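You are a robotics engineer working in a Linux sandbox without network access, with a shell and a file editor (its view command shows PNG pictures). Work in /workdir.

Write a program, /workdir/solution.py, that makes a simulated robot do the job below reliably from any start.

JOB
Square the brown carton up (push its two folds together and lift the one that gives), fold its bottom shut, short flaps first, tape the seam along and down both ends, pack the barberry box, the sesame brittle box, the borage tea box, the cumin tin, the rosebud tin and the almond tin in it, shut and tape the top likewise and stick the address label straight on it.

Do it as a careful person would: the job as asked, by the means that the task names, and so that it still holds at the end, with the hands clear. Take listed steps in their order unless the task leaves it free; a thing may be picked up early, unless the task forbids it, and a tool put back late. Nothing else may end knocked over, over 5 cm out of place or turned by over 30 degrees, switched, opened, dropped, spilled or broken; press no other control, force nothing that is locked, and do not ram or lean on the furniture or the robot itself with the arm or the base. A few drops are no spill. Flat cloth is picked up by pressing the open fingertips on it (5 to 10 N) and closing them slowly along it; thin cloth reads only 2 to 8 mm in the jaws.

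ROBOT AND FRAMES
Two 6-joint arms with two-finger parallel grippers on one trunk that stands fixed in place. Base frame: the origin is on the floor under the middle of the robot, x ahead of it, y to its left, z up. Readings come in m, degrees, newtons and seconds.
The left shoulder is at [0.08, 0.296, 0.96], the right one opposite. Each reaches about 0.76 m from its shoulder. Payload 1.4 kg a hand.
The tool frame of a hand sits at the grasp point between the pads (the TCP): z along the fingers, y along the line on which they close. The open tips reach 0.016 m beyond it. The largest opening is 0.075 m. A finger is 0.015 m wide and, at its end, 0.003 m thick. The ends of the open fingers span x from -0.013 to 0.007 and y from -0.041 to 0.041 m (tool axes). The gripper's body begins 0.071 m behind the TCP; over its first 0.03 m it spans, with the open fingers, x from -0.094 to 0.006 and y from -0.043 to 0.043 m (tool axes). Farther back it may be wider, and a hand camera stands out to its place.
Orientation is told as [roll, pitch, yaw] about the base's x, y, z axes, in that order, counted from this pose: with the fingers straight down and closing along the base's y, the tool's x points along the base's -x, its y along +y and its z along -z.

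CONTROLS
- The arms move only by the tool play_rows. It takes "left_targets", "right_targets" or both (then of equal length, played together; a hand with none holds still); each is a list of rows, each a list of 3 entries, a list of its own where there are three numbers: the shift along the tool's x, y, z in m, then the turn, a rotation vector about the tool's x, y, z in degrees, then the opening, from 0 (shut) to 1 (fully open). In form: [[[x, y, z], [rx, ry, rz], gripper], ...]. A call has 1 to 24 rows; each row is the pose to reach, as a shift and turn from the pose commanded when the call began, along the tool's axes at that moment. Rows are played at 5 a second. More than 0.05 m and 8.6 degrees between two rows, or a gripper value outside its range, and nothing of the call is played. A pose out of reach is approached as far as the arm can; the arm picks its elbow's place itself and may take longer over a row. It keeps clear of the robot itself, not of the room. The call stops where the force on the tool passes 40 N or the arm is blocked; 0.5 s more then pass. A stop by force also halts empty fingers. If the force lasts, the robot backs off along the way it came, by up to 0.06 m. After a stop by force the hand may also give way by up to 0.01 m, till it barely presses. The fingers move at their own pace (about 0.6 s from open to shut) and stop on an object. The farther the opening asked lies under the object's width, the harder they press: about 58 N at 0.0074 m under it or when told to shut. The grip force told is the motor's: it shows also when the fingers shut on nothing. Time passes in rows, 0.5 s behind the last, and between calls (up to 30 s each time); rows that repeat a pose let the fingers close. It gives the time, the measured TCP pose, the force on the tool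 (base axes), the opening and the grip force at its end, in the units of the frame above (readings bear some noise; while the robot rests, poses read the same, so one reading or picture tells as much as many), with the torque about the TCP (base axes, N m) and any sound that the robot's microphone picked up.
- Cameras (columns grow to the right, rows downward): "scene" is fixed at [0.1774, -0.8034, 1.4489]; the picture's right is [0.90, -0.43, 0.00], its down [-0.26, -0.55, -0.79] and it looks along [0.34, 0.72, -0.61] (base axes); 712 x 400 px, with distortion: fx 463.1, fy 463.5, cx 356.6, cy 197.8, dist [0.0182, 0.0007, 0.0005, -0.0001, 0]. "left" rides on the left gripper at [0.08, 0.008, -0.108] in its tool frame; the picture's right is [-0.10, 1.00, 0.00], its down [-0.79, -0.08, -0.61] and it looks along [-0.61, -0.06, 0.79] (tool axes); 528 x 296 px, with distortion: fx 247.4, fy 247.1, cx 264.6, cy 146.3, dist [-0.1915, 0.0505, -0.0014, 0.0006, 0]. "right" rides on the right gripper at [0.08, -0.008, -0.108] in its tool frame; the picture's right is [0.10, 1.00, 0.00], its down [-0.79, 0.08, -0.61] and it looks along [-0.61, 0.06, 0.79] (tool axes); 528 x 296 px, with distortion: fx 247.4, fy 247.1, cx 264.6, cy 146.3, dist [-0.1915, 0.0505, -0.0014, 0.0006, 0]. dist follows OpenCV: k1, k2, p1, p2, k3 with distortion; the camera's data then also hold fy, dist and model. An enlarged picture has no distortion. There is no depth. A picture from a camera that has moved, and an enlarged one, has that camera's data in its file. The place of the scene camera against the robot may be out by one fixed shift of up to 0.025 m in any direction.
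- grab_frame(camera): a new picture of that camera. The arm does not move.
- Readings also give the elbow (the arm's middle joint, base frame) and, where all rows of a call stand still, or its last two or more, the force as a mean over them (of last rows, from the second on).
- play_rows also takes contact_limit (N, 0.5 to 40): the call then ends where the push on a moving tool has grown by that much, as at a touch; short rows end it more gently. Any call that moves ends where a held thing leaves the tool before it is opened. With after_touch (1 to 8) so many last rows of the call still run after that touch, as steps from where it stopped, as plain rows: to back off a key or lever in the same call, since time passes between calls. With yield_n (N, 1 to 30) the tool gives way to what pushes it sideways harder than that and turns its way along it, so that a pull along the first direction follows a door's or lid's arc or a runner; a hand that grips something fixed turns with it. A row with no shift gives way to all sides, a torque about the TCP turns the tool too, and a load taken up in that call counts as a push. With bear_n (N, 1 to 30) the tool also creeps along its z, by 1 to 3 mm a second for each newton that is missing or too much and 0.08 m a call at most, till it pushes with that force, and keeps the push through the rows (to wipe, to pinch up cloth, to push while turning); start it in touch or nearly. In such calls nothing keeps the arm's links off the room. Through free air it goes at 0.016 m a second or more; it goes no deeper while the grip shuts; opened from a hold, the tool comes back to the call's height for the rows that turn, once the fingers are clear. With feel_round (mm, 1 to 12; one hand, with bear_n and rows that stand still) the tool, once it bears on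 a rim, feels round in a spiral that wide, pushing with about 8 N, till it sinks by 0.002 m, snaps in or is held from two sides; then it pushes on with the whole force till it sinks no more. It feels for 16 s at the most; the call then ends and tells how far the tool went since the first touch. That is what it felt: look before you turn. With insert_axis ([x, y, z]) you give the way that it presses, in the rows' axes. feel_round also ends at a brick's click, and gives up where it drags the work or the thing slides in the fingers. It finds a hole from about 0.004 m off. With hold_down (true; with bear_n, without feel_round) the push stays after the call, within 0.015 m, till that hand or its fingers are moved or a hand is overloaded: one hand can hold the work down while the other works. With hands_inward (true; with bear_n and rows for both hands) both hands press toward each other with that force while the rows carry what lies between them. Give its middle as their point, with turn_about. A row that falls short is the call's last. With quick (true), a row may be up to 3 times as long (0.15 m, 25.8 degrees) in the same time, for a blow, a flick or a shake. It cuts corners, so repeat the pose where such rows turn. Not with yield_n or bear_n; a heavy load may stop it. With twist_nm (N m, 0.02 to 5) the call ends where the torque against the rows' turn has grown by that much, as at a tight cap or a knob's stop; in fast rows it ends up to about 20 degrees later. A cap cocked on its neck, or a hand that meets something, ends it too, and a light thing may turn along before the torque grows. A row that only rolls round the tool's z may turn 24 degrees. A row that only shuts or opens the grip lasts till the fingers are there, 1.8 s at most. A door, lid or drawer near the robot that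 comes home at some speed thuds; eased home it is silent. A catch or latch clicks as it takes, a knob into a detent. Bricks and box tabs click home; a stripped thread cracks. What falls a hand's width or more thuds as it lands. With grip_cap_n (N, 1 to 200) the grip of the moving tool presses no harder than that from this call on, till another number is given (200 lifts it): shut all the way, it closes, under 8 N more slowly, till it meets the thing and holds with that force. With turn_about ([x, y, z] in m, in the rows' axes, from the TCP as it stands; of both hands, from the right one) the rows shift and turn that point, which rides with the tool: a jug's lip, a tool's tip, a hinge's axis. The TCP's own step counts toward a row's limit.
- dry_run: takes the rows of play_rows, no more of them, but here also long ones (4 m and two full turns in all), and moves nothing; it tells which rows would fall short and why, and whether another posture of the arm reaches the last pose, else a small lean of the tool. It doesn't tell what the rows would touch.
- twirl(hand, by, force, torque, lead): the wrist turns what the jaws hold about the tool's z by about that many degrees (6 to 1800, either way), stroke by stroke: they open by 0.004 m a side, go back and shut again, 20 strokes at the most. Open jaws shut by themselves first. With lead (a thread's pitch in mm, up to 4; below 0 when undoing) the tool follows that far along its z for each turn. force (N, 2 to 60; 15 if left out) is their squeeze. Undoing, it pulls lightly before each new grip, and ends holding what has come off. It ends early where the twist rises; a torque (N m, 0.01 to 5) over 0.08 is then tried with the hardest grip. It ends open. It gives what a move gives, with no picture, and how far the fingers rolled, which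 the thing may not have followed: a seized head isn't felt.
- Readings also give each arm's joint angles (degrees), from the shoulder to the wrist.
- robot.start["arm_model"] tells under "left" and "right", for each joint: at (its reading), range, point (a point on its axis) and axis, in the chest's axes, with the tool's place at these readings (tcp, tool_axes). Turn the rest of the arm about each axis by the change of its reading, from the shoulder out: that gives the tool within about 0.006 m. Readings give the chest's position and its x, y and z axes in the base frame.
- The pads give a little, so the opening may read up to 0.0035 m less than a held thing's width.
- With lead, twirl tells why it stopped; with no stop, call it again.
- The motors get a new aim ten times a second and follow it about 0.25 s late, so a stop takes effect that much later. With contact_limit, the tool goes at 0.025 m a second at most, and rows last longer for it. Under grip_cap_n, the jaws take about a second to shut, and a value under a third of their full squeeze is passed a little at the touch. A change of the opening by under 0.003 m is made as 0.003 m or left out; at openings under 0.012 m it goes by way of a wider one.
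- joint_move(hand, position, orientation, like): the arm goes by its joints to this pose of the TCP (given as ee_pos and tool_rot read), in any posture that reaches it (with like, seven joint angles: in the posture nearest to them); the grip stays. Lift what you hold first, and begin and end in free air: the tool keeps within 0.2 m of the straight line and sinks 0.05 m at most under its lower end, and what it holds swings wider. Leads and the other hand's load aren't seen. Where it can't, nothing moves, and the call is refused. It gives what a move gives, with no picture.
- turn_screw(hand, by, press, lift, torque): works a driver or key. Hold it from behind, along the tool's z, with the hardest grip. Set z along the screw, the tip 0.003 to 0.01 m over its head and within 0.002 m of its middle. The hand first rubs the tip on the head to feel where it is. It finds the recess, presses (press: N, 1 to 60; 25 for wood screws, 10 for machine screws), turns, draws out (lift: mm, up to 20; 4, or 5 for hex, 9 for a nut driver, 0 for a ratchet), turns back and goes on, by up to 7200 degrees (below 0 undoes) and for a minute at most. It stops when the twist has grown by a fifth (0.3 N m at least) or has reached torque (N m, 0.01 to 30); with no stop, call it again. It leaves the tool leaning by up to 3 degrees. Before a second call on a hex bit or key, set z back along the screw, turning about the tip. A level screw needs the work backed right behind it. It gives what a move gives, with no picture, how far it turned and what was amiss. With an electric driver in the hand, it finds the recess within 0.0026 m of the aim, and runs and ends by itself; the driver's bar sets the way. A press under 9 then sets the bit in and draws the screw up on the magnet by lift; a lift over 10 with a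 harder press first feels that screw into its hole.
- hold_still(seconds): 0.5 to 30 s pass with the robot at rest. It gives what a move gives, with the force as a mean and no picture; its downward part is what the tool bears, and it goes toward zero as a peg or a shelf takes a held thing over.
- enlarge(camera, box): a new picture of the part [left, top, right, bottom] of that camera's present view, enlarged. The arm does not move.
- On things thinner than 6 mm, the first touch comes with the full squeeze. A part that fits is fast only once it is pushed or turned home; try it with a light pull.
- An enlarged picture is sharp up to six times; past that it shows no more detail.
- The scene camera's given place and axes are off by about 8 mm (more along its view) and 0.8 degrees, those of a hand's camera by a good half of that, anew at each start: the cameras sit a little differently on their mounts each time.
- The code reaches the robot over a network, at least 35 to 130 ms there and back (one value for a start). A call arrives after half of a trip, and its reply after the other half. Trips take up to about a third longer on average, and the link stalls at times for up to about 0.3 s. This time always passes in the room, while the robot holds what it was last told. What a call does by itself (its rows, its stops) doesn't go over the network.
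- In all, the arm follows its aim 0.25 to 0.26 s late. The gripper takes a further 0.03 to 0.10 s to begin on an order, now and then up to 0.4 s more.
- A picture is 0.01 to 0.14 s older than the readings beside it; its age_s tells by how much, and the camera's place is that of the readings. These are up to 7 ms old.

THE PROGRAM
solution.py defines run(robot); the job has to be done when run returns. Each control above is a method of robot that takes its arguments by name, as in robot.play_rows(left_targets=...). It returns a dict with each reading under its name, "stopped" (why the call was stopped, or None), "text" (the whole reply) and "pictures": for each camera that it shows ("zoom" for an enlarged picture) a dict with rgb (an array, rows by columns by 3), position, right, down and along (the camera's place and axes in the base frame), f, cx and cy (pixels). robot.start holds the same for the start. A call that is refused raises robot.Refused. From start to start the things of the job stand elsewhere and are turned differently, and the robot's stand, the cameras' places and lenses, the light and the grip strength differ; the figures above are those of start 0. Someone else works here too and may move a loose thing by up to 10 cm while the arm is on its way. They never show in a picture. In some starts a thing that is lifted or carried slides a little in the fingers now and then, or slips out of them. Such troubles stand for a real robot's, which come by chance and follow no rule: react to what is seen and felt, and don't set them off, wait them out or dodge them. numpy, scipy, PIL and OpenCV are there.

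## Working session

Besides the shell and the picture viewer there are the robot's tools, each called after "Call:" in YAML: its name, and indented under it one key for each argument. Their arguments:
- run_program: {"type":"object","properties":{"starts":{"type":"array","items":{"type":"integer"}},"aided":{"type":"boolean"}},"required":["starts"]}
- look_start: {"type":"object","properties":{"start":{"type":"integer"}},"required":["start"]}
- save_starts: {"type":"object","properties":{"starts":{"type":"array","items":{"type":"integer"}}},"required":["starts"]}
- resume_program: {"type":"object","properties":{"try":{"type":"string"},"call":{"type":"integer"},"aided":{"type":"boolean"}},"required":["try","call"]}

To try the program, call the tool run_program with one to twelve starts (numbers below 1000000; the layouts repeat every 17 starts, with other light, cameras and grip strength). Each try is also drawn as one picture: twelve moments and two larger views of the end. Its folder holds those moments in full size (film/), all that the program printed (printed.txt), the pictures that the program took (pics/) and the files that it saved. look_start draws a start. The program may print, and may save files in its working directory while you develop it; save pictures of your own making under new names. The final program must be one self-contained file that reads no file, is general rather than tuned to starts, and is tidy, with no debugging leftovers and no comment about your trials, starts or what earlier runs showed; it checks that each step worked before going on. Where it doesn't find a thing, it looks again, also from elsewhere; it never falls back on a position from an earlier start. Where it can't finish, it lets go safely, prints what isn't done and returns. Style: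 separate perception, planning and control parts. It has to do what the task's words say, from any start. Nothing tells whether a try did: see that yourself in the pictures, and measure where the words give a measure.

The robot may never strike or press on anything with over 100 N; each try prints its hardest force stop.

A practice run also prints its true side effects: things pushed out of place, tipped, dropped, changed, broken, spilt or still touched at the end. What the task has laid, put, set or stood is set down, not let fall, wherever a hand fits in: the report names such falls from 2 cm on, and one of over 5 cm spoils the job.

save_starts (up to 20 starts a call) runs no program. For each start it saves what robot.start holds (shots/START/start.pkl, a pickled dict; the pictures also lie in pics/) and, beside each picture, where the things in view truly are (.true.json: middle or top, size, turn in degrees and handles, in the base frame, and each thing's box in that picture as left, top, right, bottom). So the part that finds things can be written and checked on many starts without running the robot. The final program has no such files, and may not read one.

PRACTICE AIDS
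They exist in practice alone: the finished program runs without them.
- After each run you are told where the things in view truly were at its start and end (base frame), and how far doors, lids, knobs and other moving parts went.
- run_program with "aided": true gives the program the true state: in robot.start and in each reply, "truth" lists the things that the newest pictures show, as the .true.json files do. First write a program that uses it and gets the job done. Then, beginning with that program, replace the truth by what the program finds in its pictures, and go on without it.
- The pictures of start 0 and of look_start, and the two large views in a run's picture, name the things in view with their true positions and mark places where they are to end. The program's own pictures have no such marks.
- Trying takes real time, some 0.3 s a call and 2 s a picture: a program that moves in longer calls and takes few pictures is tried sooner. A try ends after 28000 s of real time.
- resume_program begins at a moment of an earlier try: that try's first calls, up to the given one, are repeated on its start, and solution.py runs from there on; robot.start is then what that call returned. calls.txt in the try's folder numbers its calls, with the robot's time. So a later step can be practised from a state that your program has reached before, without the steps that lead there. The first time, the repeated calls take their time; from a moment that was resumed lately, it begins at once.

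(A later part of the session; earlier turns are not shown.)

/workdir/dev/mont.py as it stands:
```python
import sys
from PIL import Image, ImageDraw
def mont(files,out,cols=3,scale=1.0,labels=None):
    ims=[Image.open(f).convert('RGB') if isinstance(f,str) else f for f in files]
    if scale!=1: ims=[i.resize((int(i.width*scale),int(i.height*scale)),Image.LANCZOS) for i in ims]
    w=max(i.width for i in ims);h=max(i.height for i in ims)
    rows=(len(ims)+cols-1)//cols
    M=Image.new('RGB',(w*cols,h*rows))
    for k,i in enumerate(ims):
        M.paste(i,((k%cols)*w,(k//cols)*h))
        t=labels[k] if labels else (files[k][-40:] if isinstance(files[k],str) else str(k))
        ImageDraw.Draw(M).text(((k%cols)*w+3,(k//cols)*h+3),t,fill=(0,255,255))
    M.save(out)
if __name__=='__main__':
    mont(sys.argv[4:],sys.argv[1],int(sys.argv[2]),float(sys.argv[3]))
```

View /workdir/view/a.png

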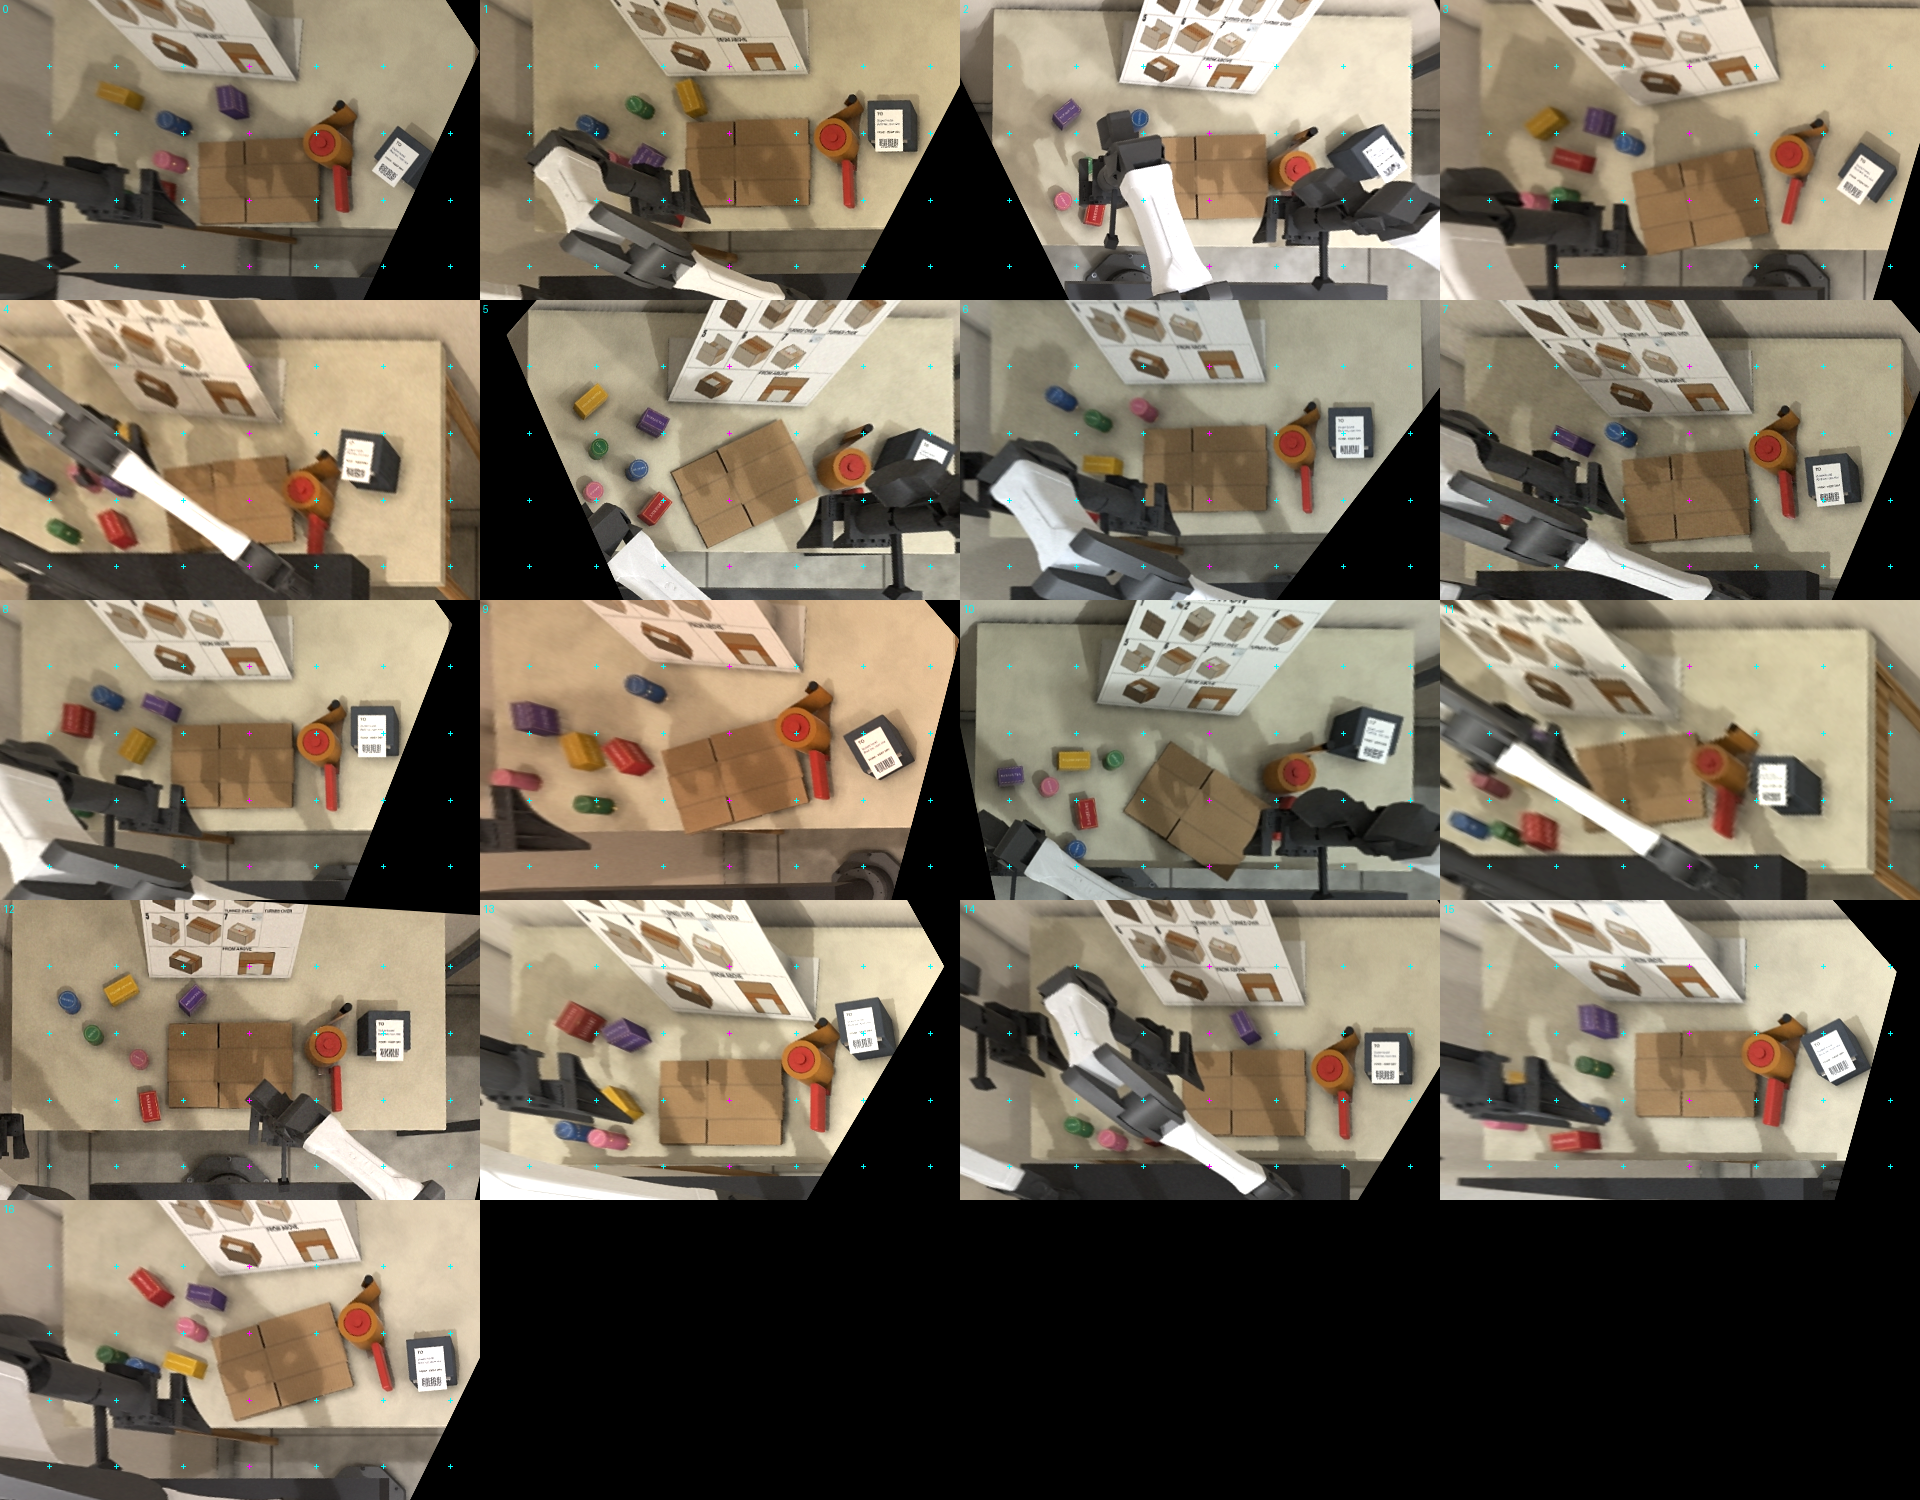

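```bash
cd /workdir; mkdir -p src; cat > src/a_geom.py <<'E'
import math

import cv2
import numpy as np
from scipy import ndimage, optimize
from scipy.spatial.transform import Rotation

# ======================================================================================
# Geometry
# ======================================================================================

X, Y, Z = np.eye(3)
FINGERS_DOWN = np.diag([-1.0, 1.0, -1.0])
HANDS = ("left", "right")


def vec(*values):
    return np.array(values, float)


def unit(v):
    return np.asarray(v, float) / np.linalg.norm(v)


def sind(degrees):
    return math.sin(math.radians(degrees))


def cosd(degrees):
    return math.cos(math.radians(degrees))


def wrap(degrees, period=360.0):
    return (degrees + period / 2) % period - period / 2


def heading(v):
    return math.degrees(math.atan2(v[1], v[0]))


def level(degrees):
    return vec(cosd(degrees), sind(degrees), 0.0)


def turn(axis, degrees):
    return Rotation.from_rotvec(unit(axis) * math.radians(degrees)).as_matrix()


def turn_vector(matrix):
    """The rotation vector of a matrix, in degrees."""
    return Rotation.from_matrix(matrix[:3, :3]).as_rotvec(degrees=True)


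def pose(position=(0.0, 0.0, 0.0), axes=np.eye(3)):
    result = np.eye(4)
    result[:3, :3], result[:3, 3] = axes, position
    return result


def inverse(p):
    return pose(-p[:3, :3].T @ p[:3, 3], p[:3, :3].T)


def apply(p, points):
    return np.asarray(points, float) @ p[:3, :3].T + p[:3, 3]


def shifted(p, shift):
    return pose(p[:3, 3] + shift, p[:3, :3])


def turned_about(p, point, axis, degrees):
    r = turn(axis, degrees)
    return pose(point + r @ (p[:3, 3] - point), r @ p[:3, :3])


def blend(a, b, share):
    step = Rotation.from_rotvec(turn_vector(a[:3, :3].T @ b[:3, :3]) * share, degrees=True)
    return pose(a[:3, 3] + (b[:3, 3] - a[:3, 3]) * share, a[:3, :3] @ step.as_matrix())


def gap(a, b):
    """Distance and angle between two poses."""
    return np.linalg.norm(a[:3, 3] - b[:3, 3]), np.linalg.norm(turn_vector(a[:3, :3].T @ b[:3, :3]))


def tool_axes(along, camera_side):
    """Tool axes with the fingers along one direction and the camera toward another."""
    z = unit(along)
    x = unit(camera_side - z * (z @ camera_side))
    return np.column_stack([x, np.cross(z, x), z])


def from_angles(roll, pitch, yaw):
    return Rotation.from_euler("xyz", [roll, pitch, yaw], degrees=True).as_matrix() @ FINGERS_DOWN


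# ======================================================================================
# The arms' kinematics: base yaw, shoulder, elbow, wrist pitch, wrist yaw, roll
# ======================================================================================

ARM_BASE = {"left": vec(0.06, 0.3, 0.96), "right": vec(0.06, -0.3, 0.96)}
SHOULDER_OUT, UPPER_ARM, FOREARM, FOREARM_BEND, WRIST_LINK = 0.02, 0.264, 0.2524, 13.77, 0.074
WRIST_TO_TCP = vec(0.044, 0.0, 0.1666)
JOINT_LOW = vec(-140, -88, 2, -88, -88, -118)
JOINT_HIGH = vec(140, 118, 175, 88, 88, 118)


def joints_for(hand, p):
    """Joint angles for a tool pose, and how many degrees they keep from their limits."""
    wrist = p[:3, 3] - p[:3, :3] @ WRIST_TO_TCP - ARM_BASE[hand]
    yaw = heading(wrist)
    out, side = level(yaw), level(yaw + 90)
    z = p[:3, 2]
    swing = math.degrees(math.asin(max(-1.0, min(1.0, z @ side))))
    pitch = math.degrees(math.atan2(z @ out, z[2]))
    pitch += 360 * (pitch < -60)
    r = wrist @ out - SHOULDER_OUT - WRIST_LINK * sind(pitch)
    h = wrist[2] - WRIST_LINK * cosd(pitch)
    cosine = (r * r + h * h - UPPER_ARM ** 2 - FOREARM ** 2) / (2 * UPPER_ARM * FOREARM)
    bend = math.degrees(math.acos(max(-1.0, min(1.0, cosine))))
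    shoulder = math.degrees(math.atan2(r, h) - math.atan2(FOREARM * sind(bend), UPPER_ARM + FOREARM * cosd(bend)))
    elbow = bend + FOREARM_BEND
    x0 = -sind(pitch) * Z + cosd(pitch) * out
    roll = math.degrees(math.atan2(np.cross(z, x0) @ p[:3, 0], x0 @ p[:3, 0]))
    q = vec(yaw, shoulder, elbow, pitch - shoulder - elbow, swing, roll)
    stretch = (UPPER_ARM + FOREARM - math.hypot(r, h)) * 1000
    return q, min(np.min(q - JOINT_LOW), np.min(JOINT_HIGH - q), stretch)


def arm_frames(hand, q):
    """Shoulder, elbow, wrist pitch and wrist points, and the tool pose, for joint angles."""
    out, side = level(q[0]), level(q[0] + 90)

    def link(angle):
        return sind(angle) * out + cosd(angle) * Z

    pitch = q[1] + q[2] + q[3]
    shoulder = ARM_BASE[hand] + SHOULDER_OUT * out
    elbow = shoulder + UPPER_ARM * link(q[1])
    knuckle = elbow + FOREARM * link(q[1] + q[2] - FOREARM_BEND)
    wrist = knuckle + WRIST_LINK * link(pitch)
    z = cosd(q[4]) * link(pitch) + sind(q[4]) * side
    x0 = link(pitch + 90)
    x = cosd(q[5]) * x0 + sind(q[5]) * np.cross(z, x0)
    axes = np.column_stack([x, np.cross(z, x), z])
    return np.array([shoulder, elbow, knuckle, wrist]), pose(wrist + axes @ WRIST_TO_TCP, axes)


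def reach_margin(hand, poses):
    return min(joints_for(hand, p)[1] for p in poses)

E
cat > dev/ctl0.py <<'E'
# ---- exploration control
import time, pickle
np.set_printoptions(precision=4,suppress=True,linewidth=160)
class Arms:
    def __init__(s,robot):
        s.robot=robot; s.last=robot.start
        if 'left_ee_pos' not in s.last: s.last=robot.hold_still(seconds=0.5)
        s.cmd={h:s.meas(h) for h in HANDS}
        s.grip={h:(0.0 if s.last[h+'_grip_force']>5 else min(1.0,s.last[h+'_grip_width']/0.075)) for h in HANDS}
        s.truth={}; s.note(s.last)
    def note(s,r):
        for t in r.get('truth',[]): s.truth[t['name']]=t
    def meas(s,h): return pose(s.last[h+'_ee_pos'],from_angles(*s.last[h+'_tool_rot']))
    def force(s,h): return np.array(s.last[h+'_ft_force'])
    def play(s,paths,grips={},say='',**kw):
        n=max(len(p) for p in paths.values())
        for k in range(0,n,24):
            args={}; ends={}
            for h,p in paths.items():
                p=(list(p)+[p[-1]]*(n-len(p)))[k:k+24]; inv=inverse(s.cmd[h]); s.grip[h]=grips.get(h,s.grip[h])
                args[h+'_targets']=[[[float(x) for x in (inv@t)[:3,3]],[float(x) for x in turn_vector(inv@t)],float(s.grip[h])] for t in p]; ends[h]=p[-1]
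            r=s.robot.play_rows(**args,**kw); s.last=r; s.note(r)
            extra=[l for l in r['text'].split('\n') if not l.startswith(('left_','right_','chest','clock','left joints','right joints'))]
            bad=r['stopped'] or any('short' in l for l in extra)
            for h in paths: s.cmd[h]=s.meas(h) if bad else ends[h]
            print(f"[{r['clock']}] {say}",*[f"{h[0]} {np.array(r[h+'_ee_pos'])} err{np.round((s.meas(h)[:3,3]-ends[h][:3,3])*1000,1)} {gap(s.meas(h),ends[h])[1]:.1f}d F{s.force(h)} w{r[h+'_grip_width']}" for h in paths],r['stopped'] or '',*extra)
            if bad: break
        return r
    def line(s,a,way,step=0.04,ang=8):
        out=[]
        for b in way:
            d,t=gap(a,b); n=int(max(1,math.ceil(d/step-1e-6),math.ceil(t/ang-1e-6)))
            out+=[blend(a,b,k/n) for k in range(1,n+1)]; a=b
        return out
    def jline(s,h,a,b):
        qa,qb=joints_for(h,a)[0],joints_for(h,b)[0]
        pts=[arm_frames(h,qa+(qb-qa)*k/200)[1] for k in range(1,200)]+[b]; out=[]; prev=a
        for i,p in enumerate(pts):
            if i==len(pts)-1 or gap(prev,pts[i+1])[0]>0.04 or gap(prev,pts[i+1])[1]>7.5: out.append(p); prev=p
        return out
    def move(s,step=0.04,ang=8,grips={},say='',joint=False,**kw):
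        paths={}
        for h in HANDS:
            if h in kw:
                w=kw.pop(h); w=[w] if isinstance(w,np.ndarray) else w
                m=reach_margin(h,w)
                if m<1: print('  !! margin',h,m,[joints_for(h,t)[0].round() for t in w if joints_for(h,t)[1]<1][:1])
                if joint:
                    paths[h]=[]; a=s.cmd[h]
                    for b in w: paths[h]+=s.jline(h,a,b); a=b
                else: paths[h]=s.line(s.cmd[h],w,step,ang)
        return s.play(paths,grips,say,**kw)
    def fix(s,h,T):
        e=T[:3,3]-s.meas(h)[:3,3]
        return s.move(**{h:shifted(s.cmd[h],e)},say='fix')
    def setgrip(s,h,g,**kw): return s.play({h:[s.cmd[h]]},{h:g},'grip',**kw)
    def look(s,cam='scene',box=None):
        r=s.robot.enlarge(camera=cam,box=box) if box is not None else s.robot.grab_frame(camera=cam)
        s.note(r); return r
    def zoom(s,pt,half=0.2,cam='scene'):
        p=s.scene if hasattr(s,'scene') else s.look('scene')['pictures']['scene']; s.scene=p
        d=np.array(pt)-p['position']; z=d@p['along']; u=p['cx']+p['f']*(d@p['right'])/z; v=p['cy']+p['f']*(d@p['down'])/z; w=p['f']*half/z
        return s.look('scene',[int(max(0,u-w*1.5)),int(max(0,v-w*.84)),int(min(711,u+w*1.5)),int(min(399,v+w*.84))])
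    def state(s):
        T=s.truth; c=T.get('brown carton')
        print('   carton',c and (c['centre'],c['yaw'],c['tilt']),{n[13:].replace(' flap','').replace('bottom','b').replace('top','t'):t['now'] for n,t in T.items() if 'now' in t})
def tip(p,R,back=0.016): return pose(np.array(p)-R[:,2]*back,R)
E
cat > dev/mk.sh <<'E'
#!/bin/bash
# usage: mk.sh exp.py  -> solution.py for exploration
cd /workdir; cat src/a_geom.py dev/ctl0.py "$@" > solution.py; python3 -m py_compile solution.py
E
chmod +x dev/mk.sh
cat > dev/show.py <<'E'
import sys,glob
sys.path.insert(0,'/workdir/dev')
from mont import mont
d=sorted(glob.glob('/workdir/runs/*'))[-1] if len(sys.argv)<4 else glob.glob('/workdir/runs/'+sys.argv[3]+'*')[0]
f=[x for x in sorted(glob.glob(d+'/pics/*.png')) if '/000_' not in x and '_scene' not in x]
mont(f,'/workdir/view/a.png',int(sys.argv[1]),float(sys.argv[2]),[x.split('/')[-1] for x in f]); print(d,len(f))
E
python3 - <<'E'
exec(open('src/a_geom.py').read())
import pickle
for i in (0,3,10):
  d=pickle.load(open(f'shots/{i}/start.pkl','rb'))
  for h in HANDS:
    T=pose(d[h+'_ee_pos'],from_angles(*d[h+'_tool_rot'])); q,m=joints_for(h,T)
    print(q.round(1),d[h+'_joint angles'],m,gap(arm_frames(h,q)[1],T))
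E
cat > dev/e1.py <<'E'
def run(robot):
    A=Arms(robot); c=A.truth['brown carton']; C=np.array(c['centre']); C[2]=0.74
    v=level(c['yaw']+90); u=level(c['yaw']+180)
    P=lambda a,b,z: C+u*a+v*b+Z*z
    RL=tool_axes(-Z*cosd(30)-u*sind(30),-v); RR=tool_axes(-Z*cosd(25)+u*sind(25),-v)
    A.move(left=tip(P(0.125,0,0.15),RL),right=tip(P(-0.28,0,0.15),RR),grips={'left':0,'right':0},joint=True)
    A.move(left=tip(P(0.125,0,0.03),RL),right=tip(P(-0.28,0,0.03),RR))
    A.look('left'); A.look('right')
    A.move(left=tip(P(0.125,0,-0.02),RL),contact_limit=4,step=0.005)
    A.move(right=tip(P(-0.28,0,-0.02),RR),contact_limit=4,step=0.005)
    A.play({h:[A.cmd[h]]*2 for h in HANDS})
    A.look('left'); A.look('right'); A.zoom(P(-0.07,0,0.03)); A.state()
    zl=A.meas('left')[2,3]-tip(C,RL)[2,3]; zr=A.meas('right')[2,3]-tip(C,RR)[2,3]; print('touch',zl,zr)
    A.move(left=tip(P(0.11,0,zl+0.002),RL),right=tip(P(-0.255,0,zr+0.002),RR),step=0.005)
    A.zoom(P(-0.07,0,0.03)); A.state()
    for a0,a1 in((0,15),(15,45),(45,70)):
        A.move(right=[tip(P(-0.11-0.14*cosd(a),0,zr+0.002+0.14*sind(a)),RR) for a in np.arange(a0+3,a1+1,3)])
        A.zoom(P(-0.07,0,0.06)); A.state()
E
dev/mk.sh dev/e1.py
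```

```text
[-10.8   6.2 103.5  70.   -0.2 -10.8] [10.7, 6.3, 0.0, 103.5, 69.9, 89.8, 10.7] 17.981779938839694 (np.float64(1.3877787807814457e-16), np.float64(1.6857325880225714e-14))
[45.5 19.8 86.9 73.1 -0.3 45.3] [45.5, 19.7, 0.0, 86.9, 73.0, 90.3, 45.3] 14.903384732254779 (np.float64(3.337167946540778e-16), np.float64(5.2192204121548765e-15))
[-23.8   3.7  93.1  82.9  -0.6 -23.8] [23.8, 3.7, 0.0, 93.1, 82.9, 89.4, 23.8] 5.0795760579989775 (np.float64(6.206335383118183e-17), np.float64(3.6743734424483106e-14))
[42.6 14.1 83.8 81.9  0.4 42.5] [42.6, 14.1, 0.0, 83.8, 81.9, 89.6, 42.5] 6.071464649474407 (np.float64(2.2591401799415137e-16), np.float64(1.2021107252524916e-14))
[61.2 21.5 85.8 72.1  0.2 61.2] [-61.2, 21.5, 0.0, 85.8, 72.0, 90.3, -61.2] 15.92995594495082 (np.float64(1.594436429147036e-16), np.float64(2.0396117111474026e-15))
[50.8 30.2 72.  78.9 -0.1 50.5] [50.8, 30.3, 0.0, 71.8, 79.0, 90.1, 50.5] 9.064622246003154 (np.float64(1.3774403514400317e-16), np.float64(1.4672117279534988e-14))
```

Call:
run_program:
  starts: [13]
  aided: true

```text
start 13: the program ran to its end; ended at 16 s after 19 calls; force stops 0; side effects: none; picture: runs/004_start13/film.png
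truly, at the start (base frame, m): brown carton middle [0.398, 0.084, 0.742], turned -90.0 degrees; barberry box middle [0.627, 0.404, 0.758], turned -34.0 degrees; brown carton inside top [0.353, 0.084, 0.818], turned -90.0 degrees; sesame brittle box middle [0.387, 0.292, 0.755], turned 38.0 degrees; borage tea box middle [0.587, 0.266, 0.76], turned -62.0 degrees; cumin tin middle [0.424, 0.397, 0.759], turned -56.0 degrees; rosebud tin middle [0.282, 0.316, 0.76], turned 137.0 degrees; almond tin middle [0.305, 0.409, 0.76], turned -60.0 degrees; address label middle [0.558, -0.449, 0.815], turned -81.0 degrees; brown carton back bottom flap middle [0.308, -0.065, 0.751], turned to 0.0 degrees (shut 90.0, open 0.0); brown carton right bottom flap middle [0.311, -0.1, 0.744], turned to -0.0 degrees (shut 90.0, open 0.0); brown carton front bottom flap middle [0.309, 0.085, 0.742], turned to 0.0 degrees (shut 90.0, open 0.0); brown carton left bottom flap middle [0.313, 0.12, 0.748], turned to 0.0 degrees (shut 90.0, open 0.0); brown carton back wall middle [0.397, -0.066, 0.751], turned to 178.0 degrees (shut 90.0, open 0.0); brown carton right wall middle [0.396, -0.101, 0.744], turned to 2.0 degrees (shut 90.0, open 0.0); brown carton left wall middle [0.398, 0.119, 0.748], turned to 2.0 degrees (shut 90.0, open 0.0)
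truly, at the end (base frame, m): brown carton middle [0.398, 0.084, 0.742], turned -90.0 degrees; barberry box middle [0.627, 0.404, 0.758], turned -34.0 degrees; brown carton inside top [0.353, 0.084, 0.818], turned -90.0 degrees; sesame brittle box middle [0.387, 0.292, 0.755], turned 38.0 degrees; borage tea box middle [0.587, 0.266, 0.76], turned -62.0 degrees; cumin tin middle [0.424, 0.397, 0.759], turned -56.0 degrees; rosebud tin middle [0.282, 0.316, 0.76], turned 137.0 degrees; almond tin middle [0.305, 0.409, 0.76], turned -60.0 degrees; address label middle [0.558, -0.449, 0.815], turned -81.0 degrees; brown carton left wall middle [0.398, 0.119, 0.748], turned to 2.0 degrees (shut 90.0, open 0.0); brown carton left bottom flap middle [0.313, 0.12, 0.748], turned to 0.0 degrees (shut 90.0, open 0.0); brown carton left top flap middle [0.483, 0.119, 0.748], turned to 0.0 degrees (shut 90.0, open 0.0); brown carton front bottom flap middle [0.309, 0.085, 0.742], turned to 0.0 degrees (shut 90.0, open 0.0); brown carton front top flap middle [0.487, 0.083, 0.742], turned to 0.0 degrees (shut 90.0, open 0.0); brown carton back wall middle [0.397, -0.066, 0.751], turned to 178.0 degrees (shut 90.0, open 0.0); brown carton right wall middle [0.396, -0.101, 0.744], turned to 2.0 degrees (shut 90.0, open 0.0)
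truly, parts that move: brown carton back bottom flap turns from 90 (shut) to 0 (open) degrees: 0 at the start, 0 to 0 on the way, 0 at the end; brown carton right bottom flap turns from 90 (shut) to 0 (open) degrees: -0 at the start, -0 to -0 on the way, -0 at the end; brown carton front bottom flap turns from 90 (shut) to 0 (open) degrees: 0 at the start, 0 to 0 on the way, 0 at the end; brown carton left bottom flap turns from 90 (shut) to 0 (open) degrees: 0 at the start, 0 to 0 on the way, 0 at the end; brown carton back wall turns from 90 (shut) to 0 (open) degrees: 178 at the start, 178 to 178 on the way, 178 at the end; brown carton right wall turns from 90 (shut) to 0 (open) degrees: 2 at the start, 2 to 2 on the way, 2 at the end; brown carton left wall turns from 90 (shut) to 0 (open) degrees: 2 at the start, 2 to 2 on the way, 2 at the end; brown carton right top flap turns from 90 (shut) to 0 (open) degrees: -0 at the start, -0 to -0 on the way, -0 at the end
 0.2191 0.7812] err[-0.4  2.1 47.3] 0.4d F[ 0.6 -0.1  0.2] w0.0 stopped in row 3 (left hand): the force on the tool changed by as much as was asked; the commanded pose now lies on the row's line, as far along as the tool got stopped in row 3 (left hand): the force on the tool changed by as much as was asked; the commanded pose now lies on the row's line, as far along as the tool got
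[6.0]  r [ 0.4007 -0.2031  0.7741] err[ 2.7 -0.3 39.6] 0.5d F[ 0.  -0.1 -0.2] w0.0 stopped in row 5 (right hand): the force on the tool changed by as much as was asked; the commanded pose now lies on the row's line, as far along as the tool got stopped in row 5 (right hand): the force on the tool changed by as much as was asked; the commanded pose now lies on the row's line, as far along as the tool got
[7.0]  l [0.3976 0.2188 0.7811] err[ 0.  -0.3 -0.1] 0.1d F[ 0.4 -0.9 -0.3] w0.0 r [ 0.4007 -0.2031  0.774 ] err[ 0.   0.  -0.1] 0.0d F[ 0.4 -0.6  0.1] w0.0 
   carton ([0.398, 0.084, 0.742], -90.0, 0) {'back b': 0.0, 'right b': -0.0, 'front b': 0.0, 'left b': 0.0, 'back wall': 178.0, 'right wall': 2.0, 'left wall': 2.0, 'right t': -0.0, 'left t': 0.0, 'back t': 0.0}
touch 0.02724359353944905 0.01949907540741358
[9.3]  l [0.3975 0.203  0.7803] err[-0.5  1.  -2.8] 0.4d F[ 1.   0.9 -0.6] w0.0 r [ 0.3975 -0.1779  0.7759] err[-0.5 -0.1 -0.1] 0.2d F[ 4.4  0.5 -1.8] w0.0 
   carton ([0.398, 0.084, 0.742], -90.0, 0) {'back b': 0.0, 'right b': -0.0, 'front b': 0.0, 'left b': 0.0, 'back wall': 178.0, 'right wall': 2.0, 'left wall': 2.0, 'right t': -0.0, 'left t': 0.0, 'back t': 0.0}
[11.0]  r [ 0.3967 -0.1685  0.8109] err[-1.3 -0.5 -1.3] 0.1d F[-0.5 -0.6 -1.1] w0.0 
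   carton ([0.398, 0.084, 0.742], -90.0, 0) {'back b': 0.0, 'right b': -0.0, 'front b': 0.0, 'left b': 0.0, 'back wall': 178.0, 'right wall': 2.0, 'left wall': 2.0, 'right t': -0.0, 'left t': 0.0, 'back t': 0.0}
[13.7]  r [ 0.3981 -0.1313  0.8729] err[ 0.1  0.5 -2.1] 0.4d F[ 2.2  0.3 -0.9] w0.0 
   carton ([0.398, 0.084, 0.742], -90.0, 0) {'back b': 0.0, 'right b': -0.0, 'front b': 0.0, 'left b': 0.0, 'back wall': 178.0, 'right wall': 2.0, 'left wall': 2.0, 'right t': -0.0, 'left t': 0.0, 'back t': 0.0, 'front t': 0.0}
[16.0]  r [ 0.3992 -0.0833  0.9103] err[ 1.2 -0.4  3.6] 1.0d F[-2.3 -1.  -1.3] w0.0 
   carton ([0.398, 0.084, 0.742], -90.0, 0) {'back b': 0.0, 'right b': -0.0, 'front b': 0.0, 'left b': 0.0, 'back wall': 178.0, 'right wall': 2.0, 'left wall': 2.0, 'right t': -0.0, 'left t': 0.0, 'back t': 0.0, 'front t': 0.0}
```

```bash
cd /workdir
python3 - <<'E'
s=open('dev/ctl0.py').read()
s=s.replace("r['stopped'] or '',*extra)","(r['stopped'] or '')[:70],*[l[:150] for l in extra if l!=r['stopped']])")
s+='''
import builtins
_log=open('log.txt','w')
def print(*a): builtins.print(*a,file=_log,flush=True)
'''
open('dev/ctl0.py','w').write(s)
E
cat > dev/log.sh <<'E'
#!/bin/bash
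cd /workdir; d=$(ls -d runs/${1}* | tail -1); echo $d; cat $(find $d -name log.txt) | cut -c1-260; tail -n 12 $d/printed.txt
E
chmod +x dev/log.sh
cat > dev/e1.py <<'E'
def run(robot):
    A=Arms(robot); c=A.truth['brown carton']; C=np.array(c['centre']); C[2]=0.74
    v=level(c['yaw']+90); u=level(c['yaw']+180)
    P=lambda a,b,z: C+u*a+v*b+Z*z
    RL=tool_axes(-Z*cosd(30)-u*sind(30),-v); RR=tool_axes(-Z*cosd(25)+u*sind(25),-v)
    A.move(left=tip(P(0.125,0,0.15),RL),right=tip(P(-0.28,0,0.15),RR),grips={'left':0,'right':0},joint=True)
    A.move(left=tip(P(0.125,0,0.02),RL),right=tip(P(-0.28,0,0.02),RR))
    for z in (0.01,0.0,-0.01,-0.02):
        A.move(left=tip(P(0.125,0,z),RL),right=tip(P(-0.28,0,z),RR),step=0.005,say=str(z))
    zl=A.meas('left')[2,3]-tip(C,RL)[2,3]; zr=A.meas('right')[2,3]-tip(C,RR)[2,3]; print('touch',zl,zr)
    A.move(left=tip(P(0.125,0,zl+0.003),RL),right=tip(P(-0.28,0,zr+0.003),RR),step=0.005)
    A.look('left'); A.look('right')
    A.move(left=tip(P(0.11,0,zl+0.003),RL),right=tip(P(-0.255,0,zr+0.003),RR),step=0.005)
    A.zoom(P(-0.07,0,0.03)); A.state()
    for a0,a1 in((0,15),(15,45),(45,70)):
        A.move(right=[tip(P(-0.11-0.14*cosd(a),0,zr+0.003+0.14*sind(a)),RR) for a in np.arange(a0+3,a1+1,3)])
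        A.zoom(P(-0.07,0,0.06)); A.state()
E
dev/mk.sh dev/e1.py
```

```text
(no output)
```

Call:
run_program:
  starts: [13]
  aided: true

```text
start 13: the program ran to its end; ended at 18 s after 18 calls; force stops 0; side effects: pc carton is still touched; pc carton right is still touched; pc carton left is still touched; picture: runs/005_start13/film.png
truly, at the start (base frame, m): brown carton middle [0.398, 0.084, 0.742], turned -90.0 degrees; barberry box middle [0.627, 0.404, 0.758], turned -34.0 degrees; brown carton inside top [0.353, 0.084, 0.818], turned -90.0 degrees; sesame brittle box middle [0.387, 0.292, 0.755], turned 38.0 degrees; borage tea box middle [0.587, 0.266, 0.76], turned -62.0 degrees; cumin tin middle [0.424, 0.397, 0.759], turned -56.0 degrees; rosebud tin middle [0.282, 0.316, 0.76], turned 137.0 degrees; almond tin middle [0.305, 0.409, 0.76], turned -60.0 degrees; address label middle [0.558, -0.449, 0.815], turned -81.0 degrees; brown carton back bottom flap middle [0.308, -0.065, 0.751], turned to 0.0 degrees (shut 90.0, open 0.0); brown carton right bottom flap middle [0.311, -0.1, 0.744], turned to -0.0 degrees (shut 90.0, open 0.0); brown carton front bottom flap middle [0.309, 0.085, 0.742], turned to 0.0 degrees (shut 90.0, open 0.0); brown carton left bottom flap middle [0.313, 0.12, 0.748], turned to 0.0 degrees (shut 90.0, open 0.0); brown carton back wall middle [0.397, -0.066, 0.751], turned to 178.0 degrees (shut 90.0, open 0.0); brown carton right wall middle [0.396, -0.101, 0.744], turned to 2.0 degrees (shut 90.0, open 0.0); brown carton left wall middle [0.398, 0.119, 0.748], turned to 2.0 degrees (shut 90.0, open 0.0)
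truly, at the end (base frame, m): brown carton middle [0.398, 0.098, 0.777], turned -90.0 degrees; barberry box middle [0.627, 0.404, 0.758], turned -34.0 degrees; brown carton inside top [0.354, 0.123, 0.85], turned -90.0 degrees; sesame brittle box middle [0.387, 0.292, 0.755], turned 38.0 degrees; borage tea box middle [0.587, 0.266, 0.76], turned -62.0 degrees; cumin tin middle [0.424, 0.397, 0.759], turned -56.0 degrees; rosebud tin middle [0.282, 0.316, 0.76], turned 137.0 degrees; almond tin middle [0.305, 0.409, 0.76], turned -60.0 degrees; address label middle [0.558, -0.449, 0.815], turned -81.0 degrees; brown carton left wall middle [0.398, 0.133, 0.772], turned to 2.0 degrees (shut 90.0, open 0.0); brown carton right wall middle [0.397, -0.077, 0.839], turned to 2.0 degrees (shut 90.0, open 0.0); brown carton left bottom flap middle [0.313, 0.134, 0.773], turned to 0.0 degrees (shut 90.0, open 0.0); brown carton back wall middle [0.397, -0.041, 0.833], turned to 178.0 degrees (shut 90.0, open 0.0); brown carton left top flap middle [0.483, 0.133, 0.771], turned to 0.0 degrees (shut 90.0, open 0.0); brown carton right bottom flap middle [0.312, -0.076, 0.839], turned to -0.0 degrees (shut 90.0, open 0.0); brown carton right top flap middle [0.482, -0.077, 0.838], turned to -0.0 degrees (shut 90.0, open 0.0)
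truly, parts that move: brown carton back bottom flap turns from 90 (shut) to 0 (open) degrees: 0 at the start, 0 to 0 on the way, 0 at the end; brown carton right bottom flap turns from 90 (shut) to 0 (open) degrees: -0 at the start, -0 to -0 on the way, -0 at the end; brown carton front bottom flap turns from 90 (shut) to 0 (open) degrees: 0 at the start, 0 to 0 on the way, -0 at the end; brown carton left bottom flap turns from 90 (shut) to 0 (open) degrees: 0 at the start, 0 to 0 on the way, 0 at the end; brown carton back wall turns from 90 (shut) to 0 (open) degrees: 178 at the start, 178 to 178 on the way, 178 at the end; brown carton right wall turns from 90 (shut) to 0 (open) degrees: 2 at the start, 2 to 2 on the way, 2 at the end; brown carton left wall turns from 90 (shut) to 0 (open) degrees: 2 at the start, 2 to 2 on the way, 2 at the end; brown carton right top flap turns from 90 (shut) to 0 (open) degrees: -0 at the start, -0 to -0 on the way, -0 at the end
```

```bash
cd /workdir; dev/log.sh; python3 dev/show.py 3 0.85
```

```text
runs/005_start13
[1.8]  l [0.3962 0.2182 0.9063] err[-1.8  1.2  2.4] 0.4d F[-0.9 -0.5 -0.2] w0.0 r [ 0.3985 -0.2021  0.9059] err[0.5 0.7 1.4] 0.4d F[3.5 0.3 0.7] w0.0 
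[3.2]  l [0.3981 0.218  0.7755] err[0.1 1.  1.6] 0.4d F[ 0.3 -0.1  0.3] w0.0 r [ 0.4015 -0.2026  0.7781] err[3.5 0.2 3.6] 0.4d F[-0.9 -0.3  1.7] w0.0 
[4.2] 0.01 l [0.398  0.2181 0.7658] err[0.  1.1 1.9] 0.4d F[-1.3  0.5  1.9] w0.0 r [ 0.4    -0.2028  0.7675] err[ 2. -0.  3.] 0.4d F[0.6 0.4 1.1] w0.0 
[5.3] 0.0 l [0.3985 0.2178 0.7552] err[0.5 0.8 1.3] 0.4d F[ 0.4 -0.2  0.7] w0.0 r [ 0.3999 -0.2025  0.7626] err[1.9 0.3 8.1] 0.3d F[-2.7 -0.3  3.7] w0.0 
[6.3] -0.01 l [0.3983 0.2174 0.7529] err[0.3 0.4 9. ] 0.2d F[-1.8  1.6  6.8] w0.0 r [ 0.4    -0.1959  0.7595] err[ 2.   6.9 15. ] 1.4d F[-4.8  2.   6.8] w0.0 
[7.3] -0.02 l [0.3984 0.2176 0.7524] err[ 0.4  0.6 18.5] 0.9d F[-3.6  2.3  9.6] w0.0 r [ 0.4063 -0.1948  0.757 ] err[ 8.3  8.  22.5] 2.4d F[-6.1  0.3 12.3] w0.0 
touch -0.0014564064605510074 0.0024990754074135646
[9.1]  l [0.3977 0.2164 0.7535] err[-0.3 -0.6 -1.9] 0.8d F[ 0.3  0.3 -1.7] w0.0 r [ 0.4018 -0.1977  0.7606] err[3.8 5.1 0.6] 1.4d F[-0.3 -0.3  0. ] w0.0 
[10.9]  l [0.3954 0.2029 0.7538] err[-2.6  0.9 -1.6] 0.6d F[ 0.4  1.5 -1.3] w0.0 r [ 0.396  -0.1827  0.7579] err[-2.  -4.9 -2.1] 0.7d F[ 2.9 -2.  -0.9] w0.0 
   carton ([0.398, 0.085, 0.742], -90.0, 0) {'back b': 0.0, 'right b': -0.0, 'front b': 0.0, 'left b': 0.0, 'back wall': 178.0, 'right wall': 2.0, 'left wall': 2.0, 'right t': -0.0, 'left t': 0.0, 'back t': 0.0}
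[12.7]  r [ 0.3955 -0.1798  0.7902] err[ -2.5 -11.8  -6. ] 2.0d F[-0.5 -3.  -1.5] w0.0 
   carton ([0.397, 0.086, 0.751], -91.0, 5) {'back b': 0.0, 'right b': -0.0, 'front b': -0.0, 'left b': 0.0, 'back wall': 178.0, 'right wall': 2.0, 'left wall': 2.0, 'right t': -0.0, 'left t': 0.0, 'back t': 0.0}
[15.4]  r [ 0.3956 -0.1675  0.8475] err[ -2.4 -35.7 -11.5] 7.6d F[-0.2 -9.7  0.5] w0.0 
   carton ([0.398, 0.09, 0.768], -90.0, 14) {'back b': 0.0, 'right b': -0.0, 'front b': -0.0, 'left b': 0.0, 'back wall': 178.0, 'right wall': 2.0, 'left wall': 2.0, 'right t': -0.0, 'left t': 0.0, 'back t': 0.0}
[17.8]  r [ 0.3954 -0.1504  0.8785] err[ -2.6 -67.5 -12.2] 14.5d F[ -2.2 -16.1   2.7] w0.0 
   carton ([0.398, 0.098, 0.777], -90.0, 19) {'back b': 0.0, 'right b': -0.0, 'front b': -0.0, 'left b': 0.0, 'back wall': 178.0, 'right wall': 2.0, 'left wall': 2.0, 'right t': -0.0, 'left t': 0.0, 'back t': 0.0}
/workdir/runs/005_start13 6
```

View /workdir/view/a.png

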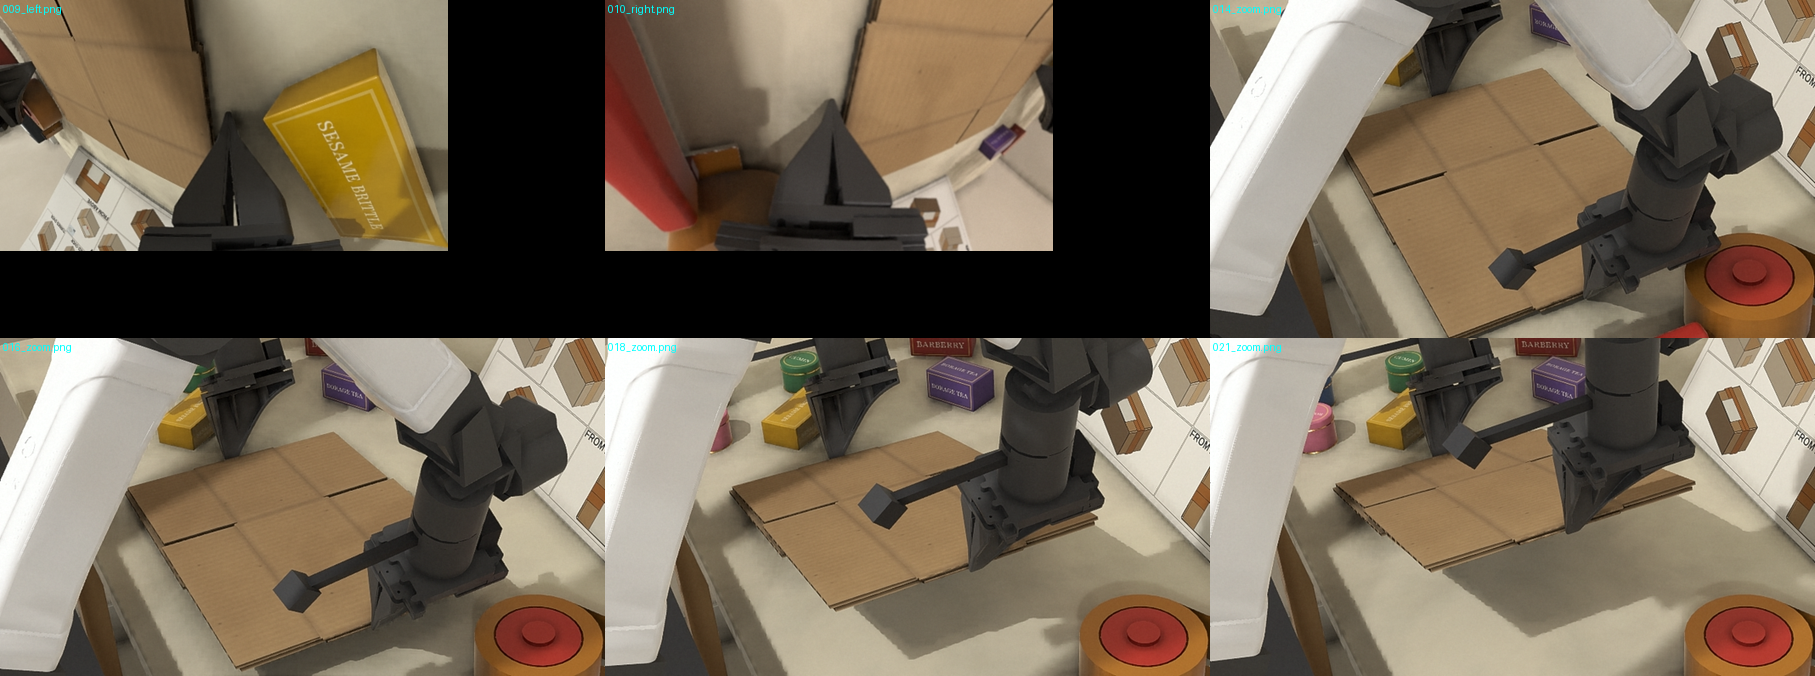

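```bash
cd /workdir
cat > dev/e2.py <<'E'
def run(robot):
    A=Arms(robot); C=vec(0.398,0.084,0.74); v=X; u=Y
    P=lambda a,b,z: C+u*a+v*b+Z*z
    for k in range(6):
        dl=turned_about(shifted(A.cmd['left'],-u*0.005),A.cmd['left'][:3,3],X,-3.5)
        dr=turned_about(shifted(A.cmd['right'],u*0.022),A.cmd['right'][:3,3],X,3.5)
        A.move(left=shifted(dl,-u*0.017),right=dr,step=0.005)
        A.state()
        if k%2 or A.truth['brown carton right wall']['now']>4: A.zoom(P(-0.07,0,0.06))
        if A.truth['brown carton right wall']['now']>4: break
E
dev/mk.sh dev/e2.py; cat runs/005_start13/calls.txt | tr '\n' ';'
```

```text
1 1.8 s play_rows;2 3.2 s play_rows;3 4.2 s play_rows;4 5.3 s play_rows;5 6.3 s play_rows;6 7.3 s play_rows;7 9.1 s play_rows;8 9.2 s grab_frame;9 9.3 s grab_frame;10 10.9 s play_rows;11 11.0 s grab_frame;12 11.1 s enlarge;13 12.7 s play_rows;14 12.8 s enlarge;15 15.4 s play_rows;16 15.6 s enlarge;17 17.8 s play_rows;18 17.9 s enlarge;
```

Call:
resume_program:
  try: "005_start13"
  call: 13
  aided: true

```text
start 13: the program ran to its end; ended at 22 s after 10 calls; force stops 1, the hardest at 46 N; side effects: pc carton is still touched; pc carton back is still touched; pc carton left is still touched; picture: runs/006_start13/film.png
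truly, at the start (base frame, m): brown carton middle [0.398, 0.084, 0.742], turned -90.0 degrees; barberry box middle [0.627, 0.404, 0.758], turned -34.0 degrees; brown carton inside top [0.353, 0.084, 0.818], turned -90.0 degrees; sesame brittle box middle [0.387, 0.292, 0.755], turned 38.0 degrees; borage tea box middle [0.587, 0.266, 0.76], turned -62.0 degrees; cumin tin middle [0.424, 0.397, 0.759], turned -56.0 degrees; rosebud tin middle [0.282, 0.316, 0.76], turned 137.0 degrees; almond tin middle [0.305, 0.409, 0.76], turned -60.0 degrees; address label middle [0.558, -0.449, 0.815], turned -81.0 degrees; brown carton back bottom flap middle [0.308, -0.065, 0.751], turned to 0.0 degrees (shut 90.0, open 0.0); brown carton right bottom flap middle [0.311, -0.1, 0.744], turned to -0.0 degrees (shut 90.0, open 0.0); brown carton front bottom flap middle [0.309, 0.085, 0.742], turned to 0.0 degrees (shut 90.0, open 0.0); brown carton left bottom flap middle [0.313, 0.12, 0.748], turned to 0.0 degrees (shut 90.0, open 0.0); brown carton back wall middle [0.397, -0.066, 0.751], turned to 178.0 degrees (shut 90.0, open 0.0); brown carton right wall middle [0.396, -0.101, 0.744], turned to 2.0 degrees (shut 90.0, open 0.0); brown carton left wall middle [0.398, 0.119, 0.748], turned to 2.0 degrees (shut 90.0, open 0.0)
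truly, at the end (base frame, m): brown carton middle [0.405, 0.083, 0.742], turned -89.0 degrees; barberry box middle [0.627, 0.404, 0.758], turned -34.0 degrees; brown carton inside top [0.36, 0.082, 0.818], turned -89.0 degrees; sesame brittle box middle [0.387, 0.292, 0.755], turned 38.0 degrees; borage tea box middle [0.587, 0.266, 0.76], turned -62.0 degrees; cumin tin middle [0.424, 0.397, 0.759], turned -56.0 degrees; rosebud tin middle [0.282, 0.316, 0.76], turned 137.0 degrees; almond tin middle [0.305, 0.409, 0.76], turned -60.0 degrees; address label middle [0.558, -0.449, 0.815], turned -81.0 degrees; brown carton right wall middle [0.407, -0.102, 0.744], turned to 2.0 degrees (shut 90.0, open 0.0); brown carton left wall middle [0.404, 0.118, 0.748], turned to 2.0 degrees (shut 90.0, open 0.0); brown carton right bottom flap middle [0.322, -0.103, 0.744], turned to 0.0 degrees (shut 90.0, open 0.0); brown carton back wall middle [0.407, -0.067, 0.751], turned to 178.0 degrees (shut 90.0, open 0.0); brown carton left bottom flap middle [0.319, 0.117, 0.748], turned to -0.0 degrees (shut 90.0, open 0.0); brown carton left top flap middle [0.489, 0.119, 0.748], turned to 0.0 degrees (shut 90.0, open 0.0); brown carton right top flap middle [0.492, -0.101, 0.744], turned to -0.0 degrees (shut 90.0, open 0.0)
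truly, parts that move: brown carton back bottom flap turns from 90 (shut) to 0 (open) degrees: 0 at the start, 0 to 0 on the way, 0 at the end; brown carton right bottom flap turns from 90 (shut) to 0 (open) degrees: -0 at the start, -0 to -0 on the way, 0 at the end; brown carton front bottom flap turns from 90 (shut) to 0 (open) degrees: 0 at the start, 0 to 0 on the way, 0 at the end; brown carton left bottom flap turns from 90 (shut) to 0 (open) degrees: 0 at the start, 0 to 0 on the way, -0 at the end; brown carton back wall turns from 90 (shut) to 0 (open) degrees: 178 at the start, 178 to 178 on the way, 178 at the end; brown carton right wall turns from 90 (shut) to 0 (open) degrees: 2 at the start, 2 to 2 on the way, 2 at the end; brown carton left wall turns from 90 (shut) to 0 (open) degrees: 2 at the start, 2 to 2 on the way, 2 at the end; brown carton right top flap turns from 90 (shut) to 0 (open) degrees: -0 at the start, -0 to -0 on the way, -0 at the end
```

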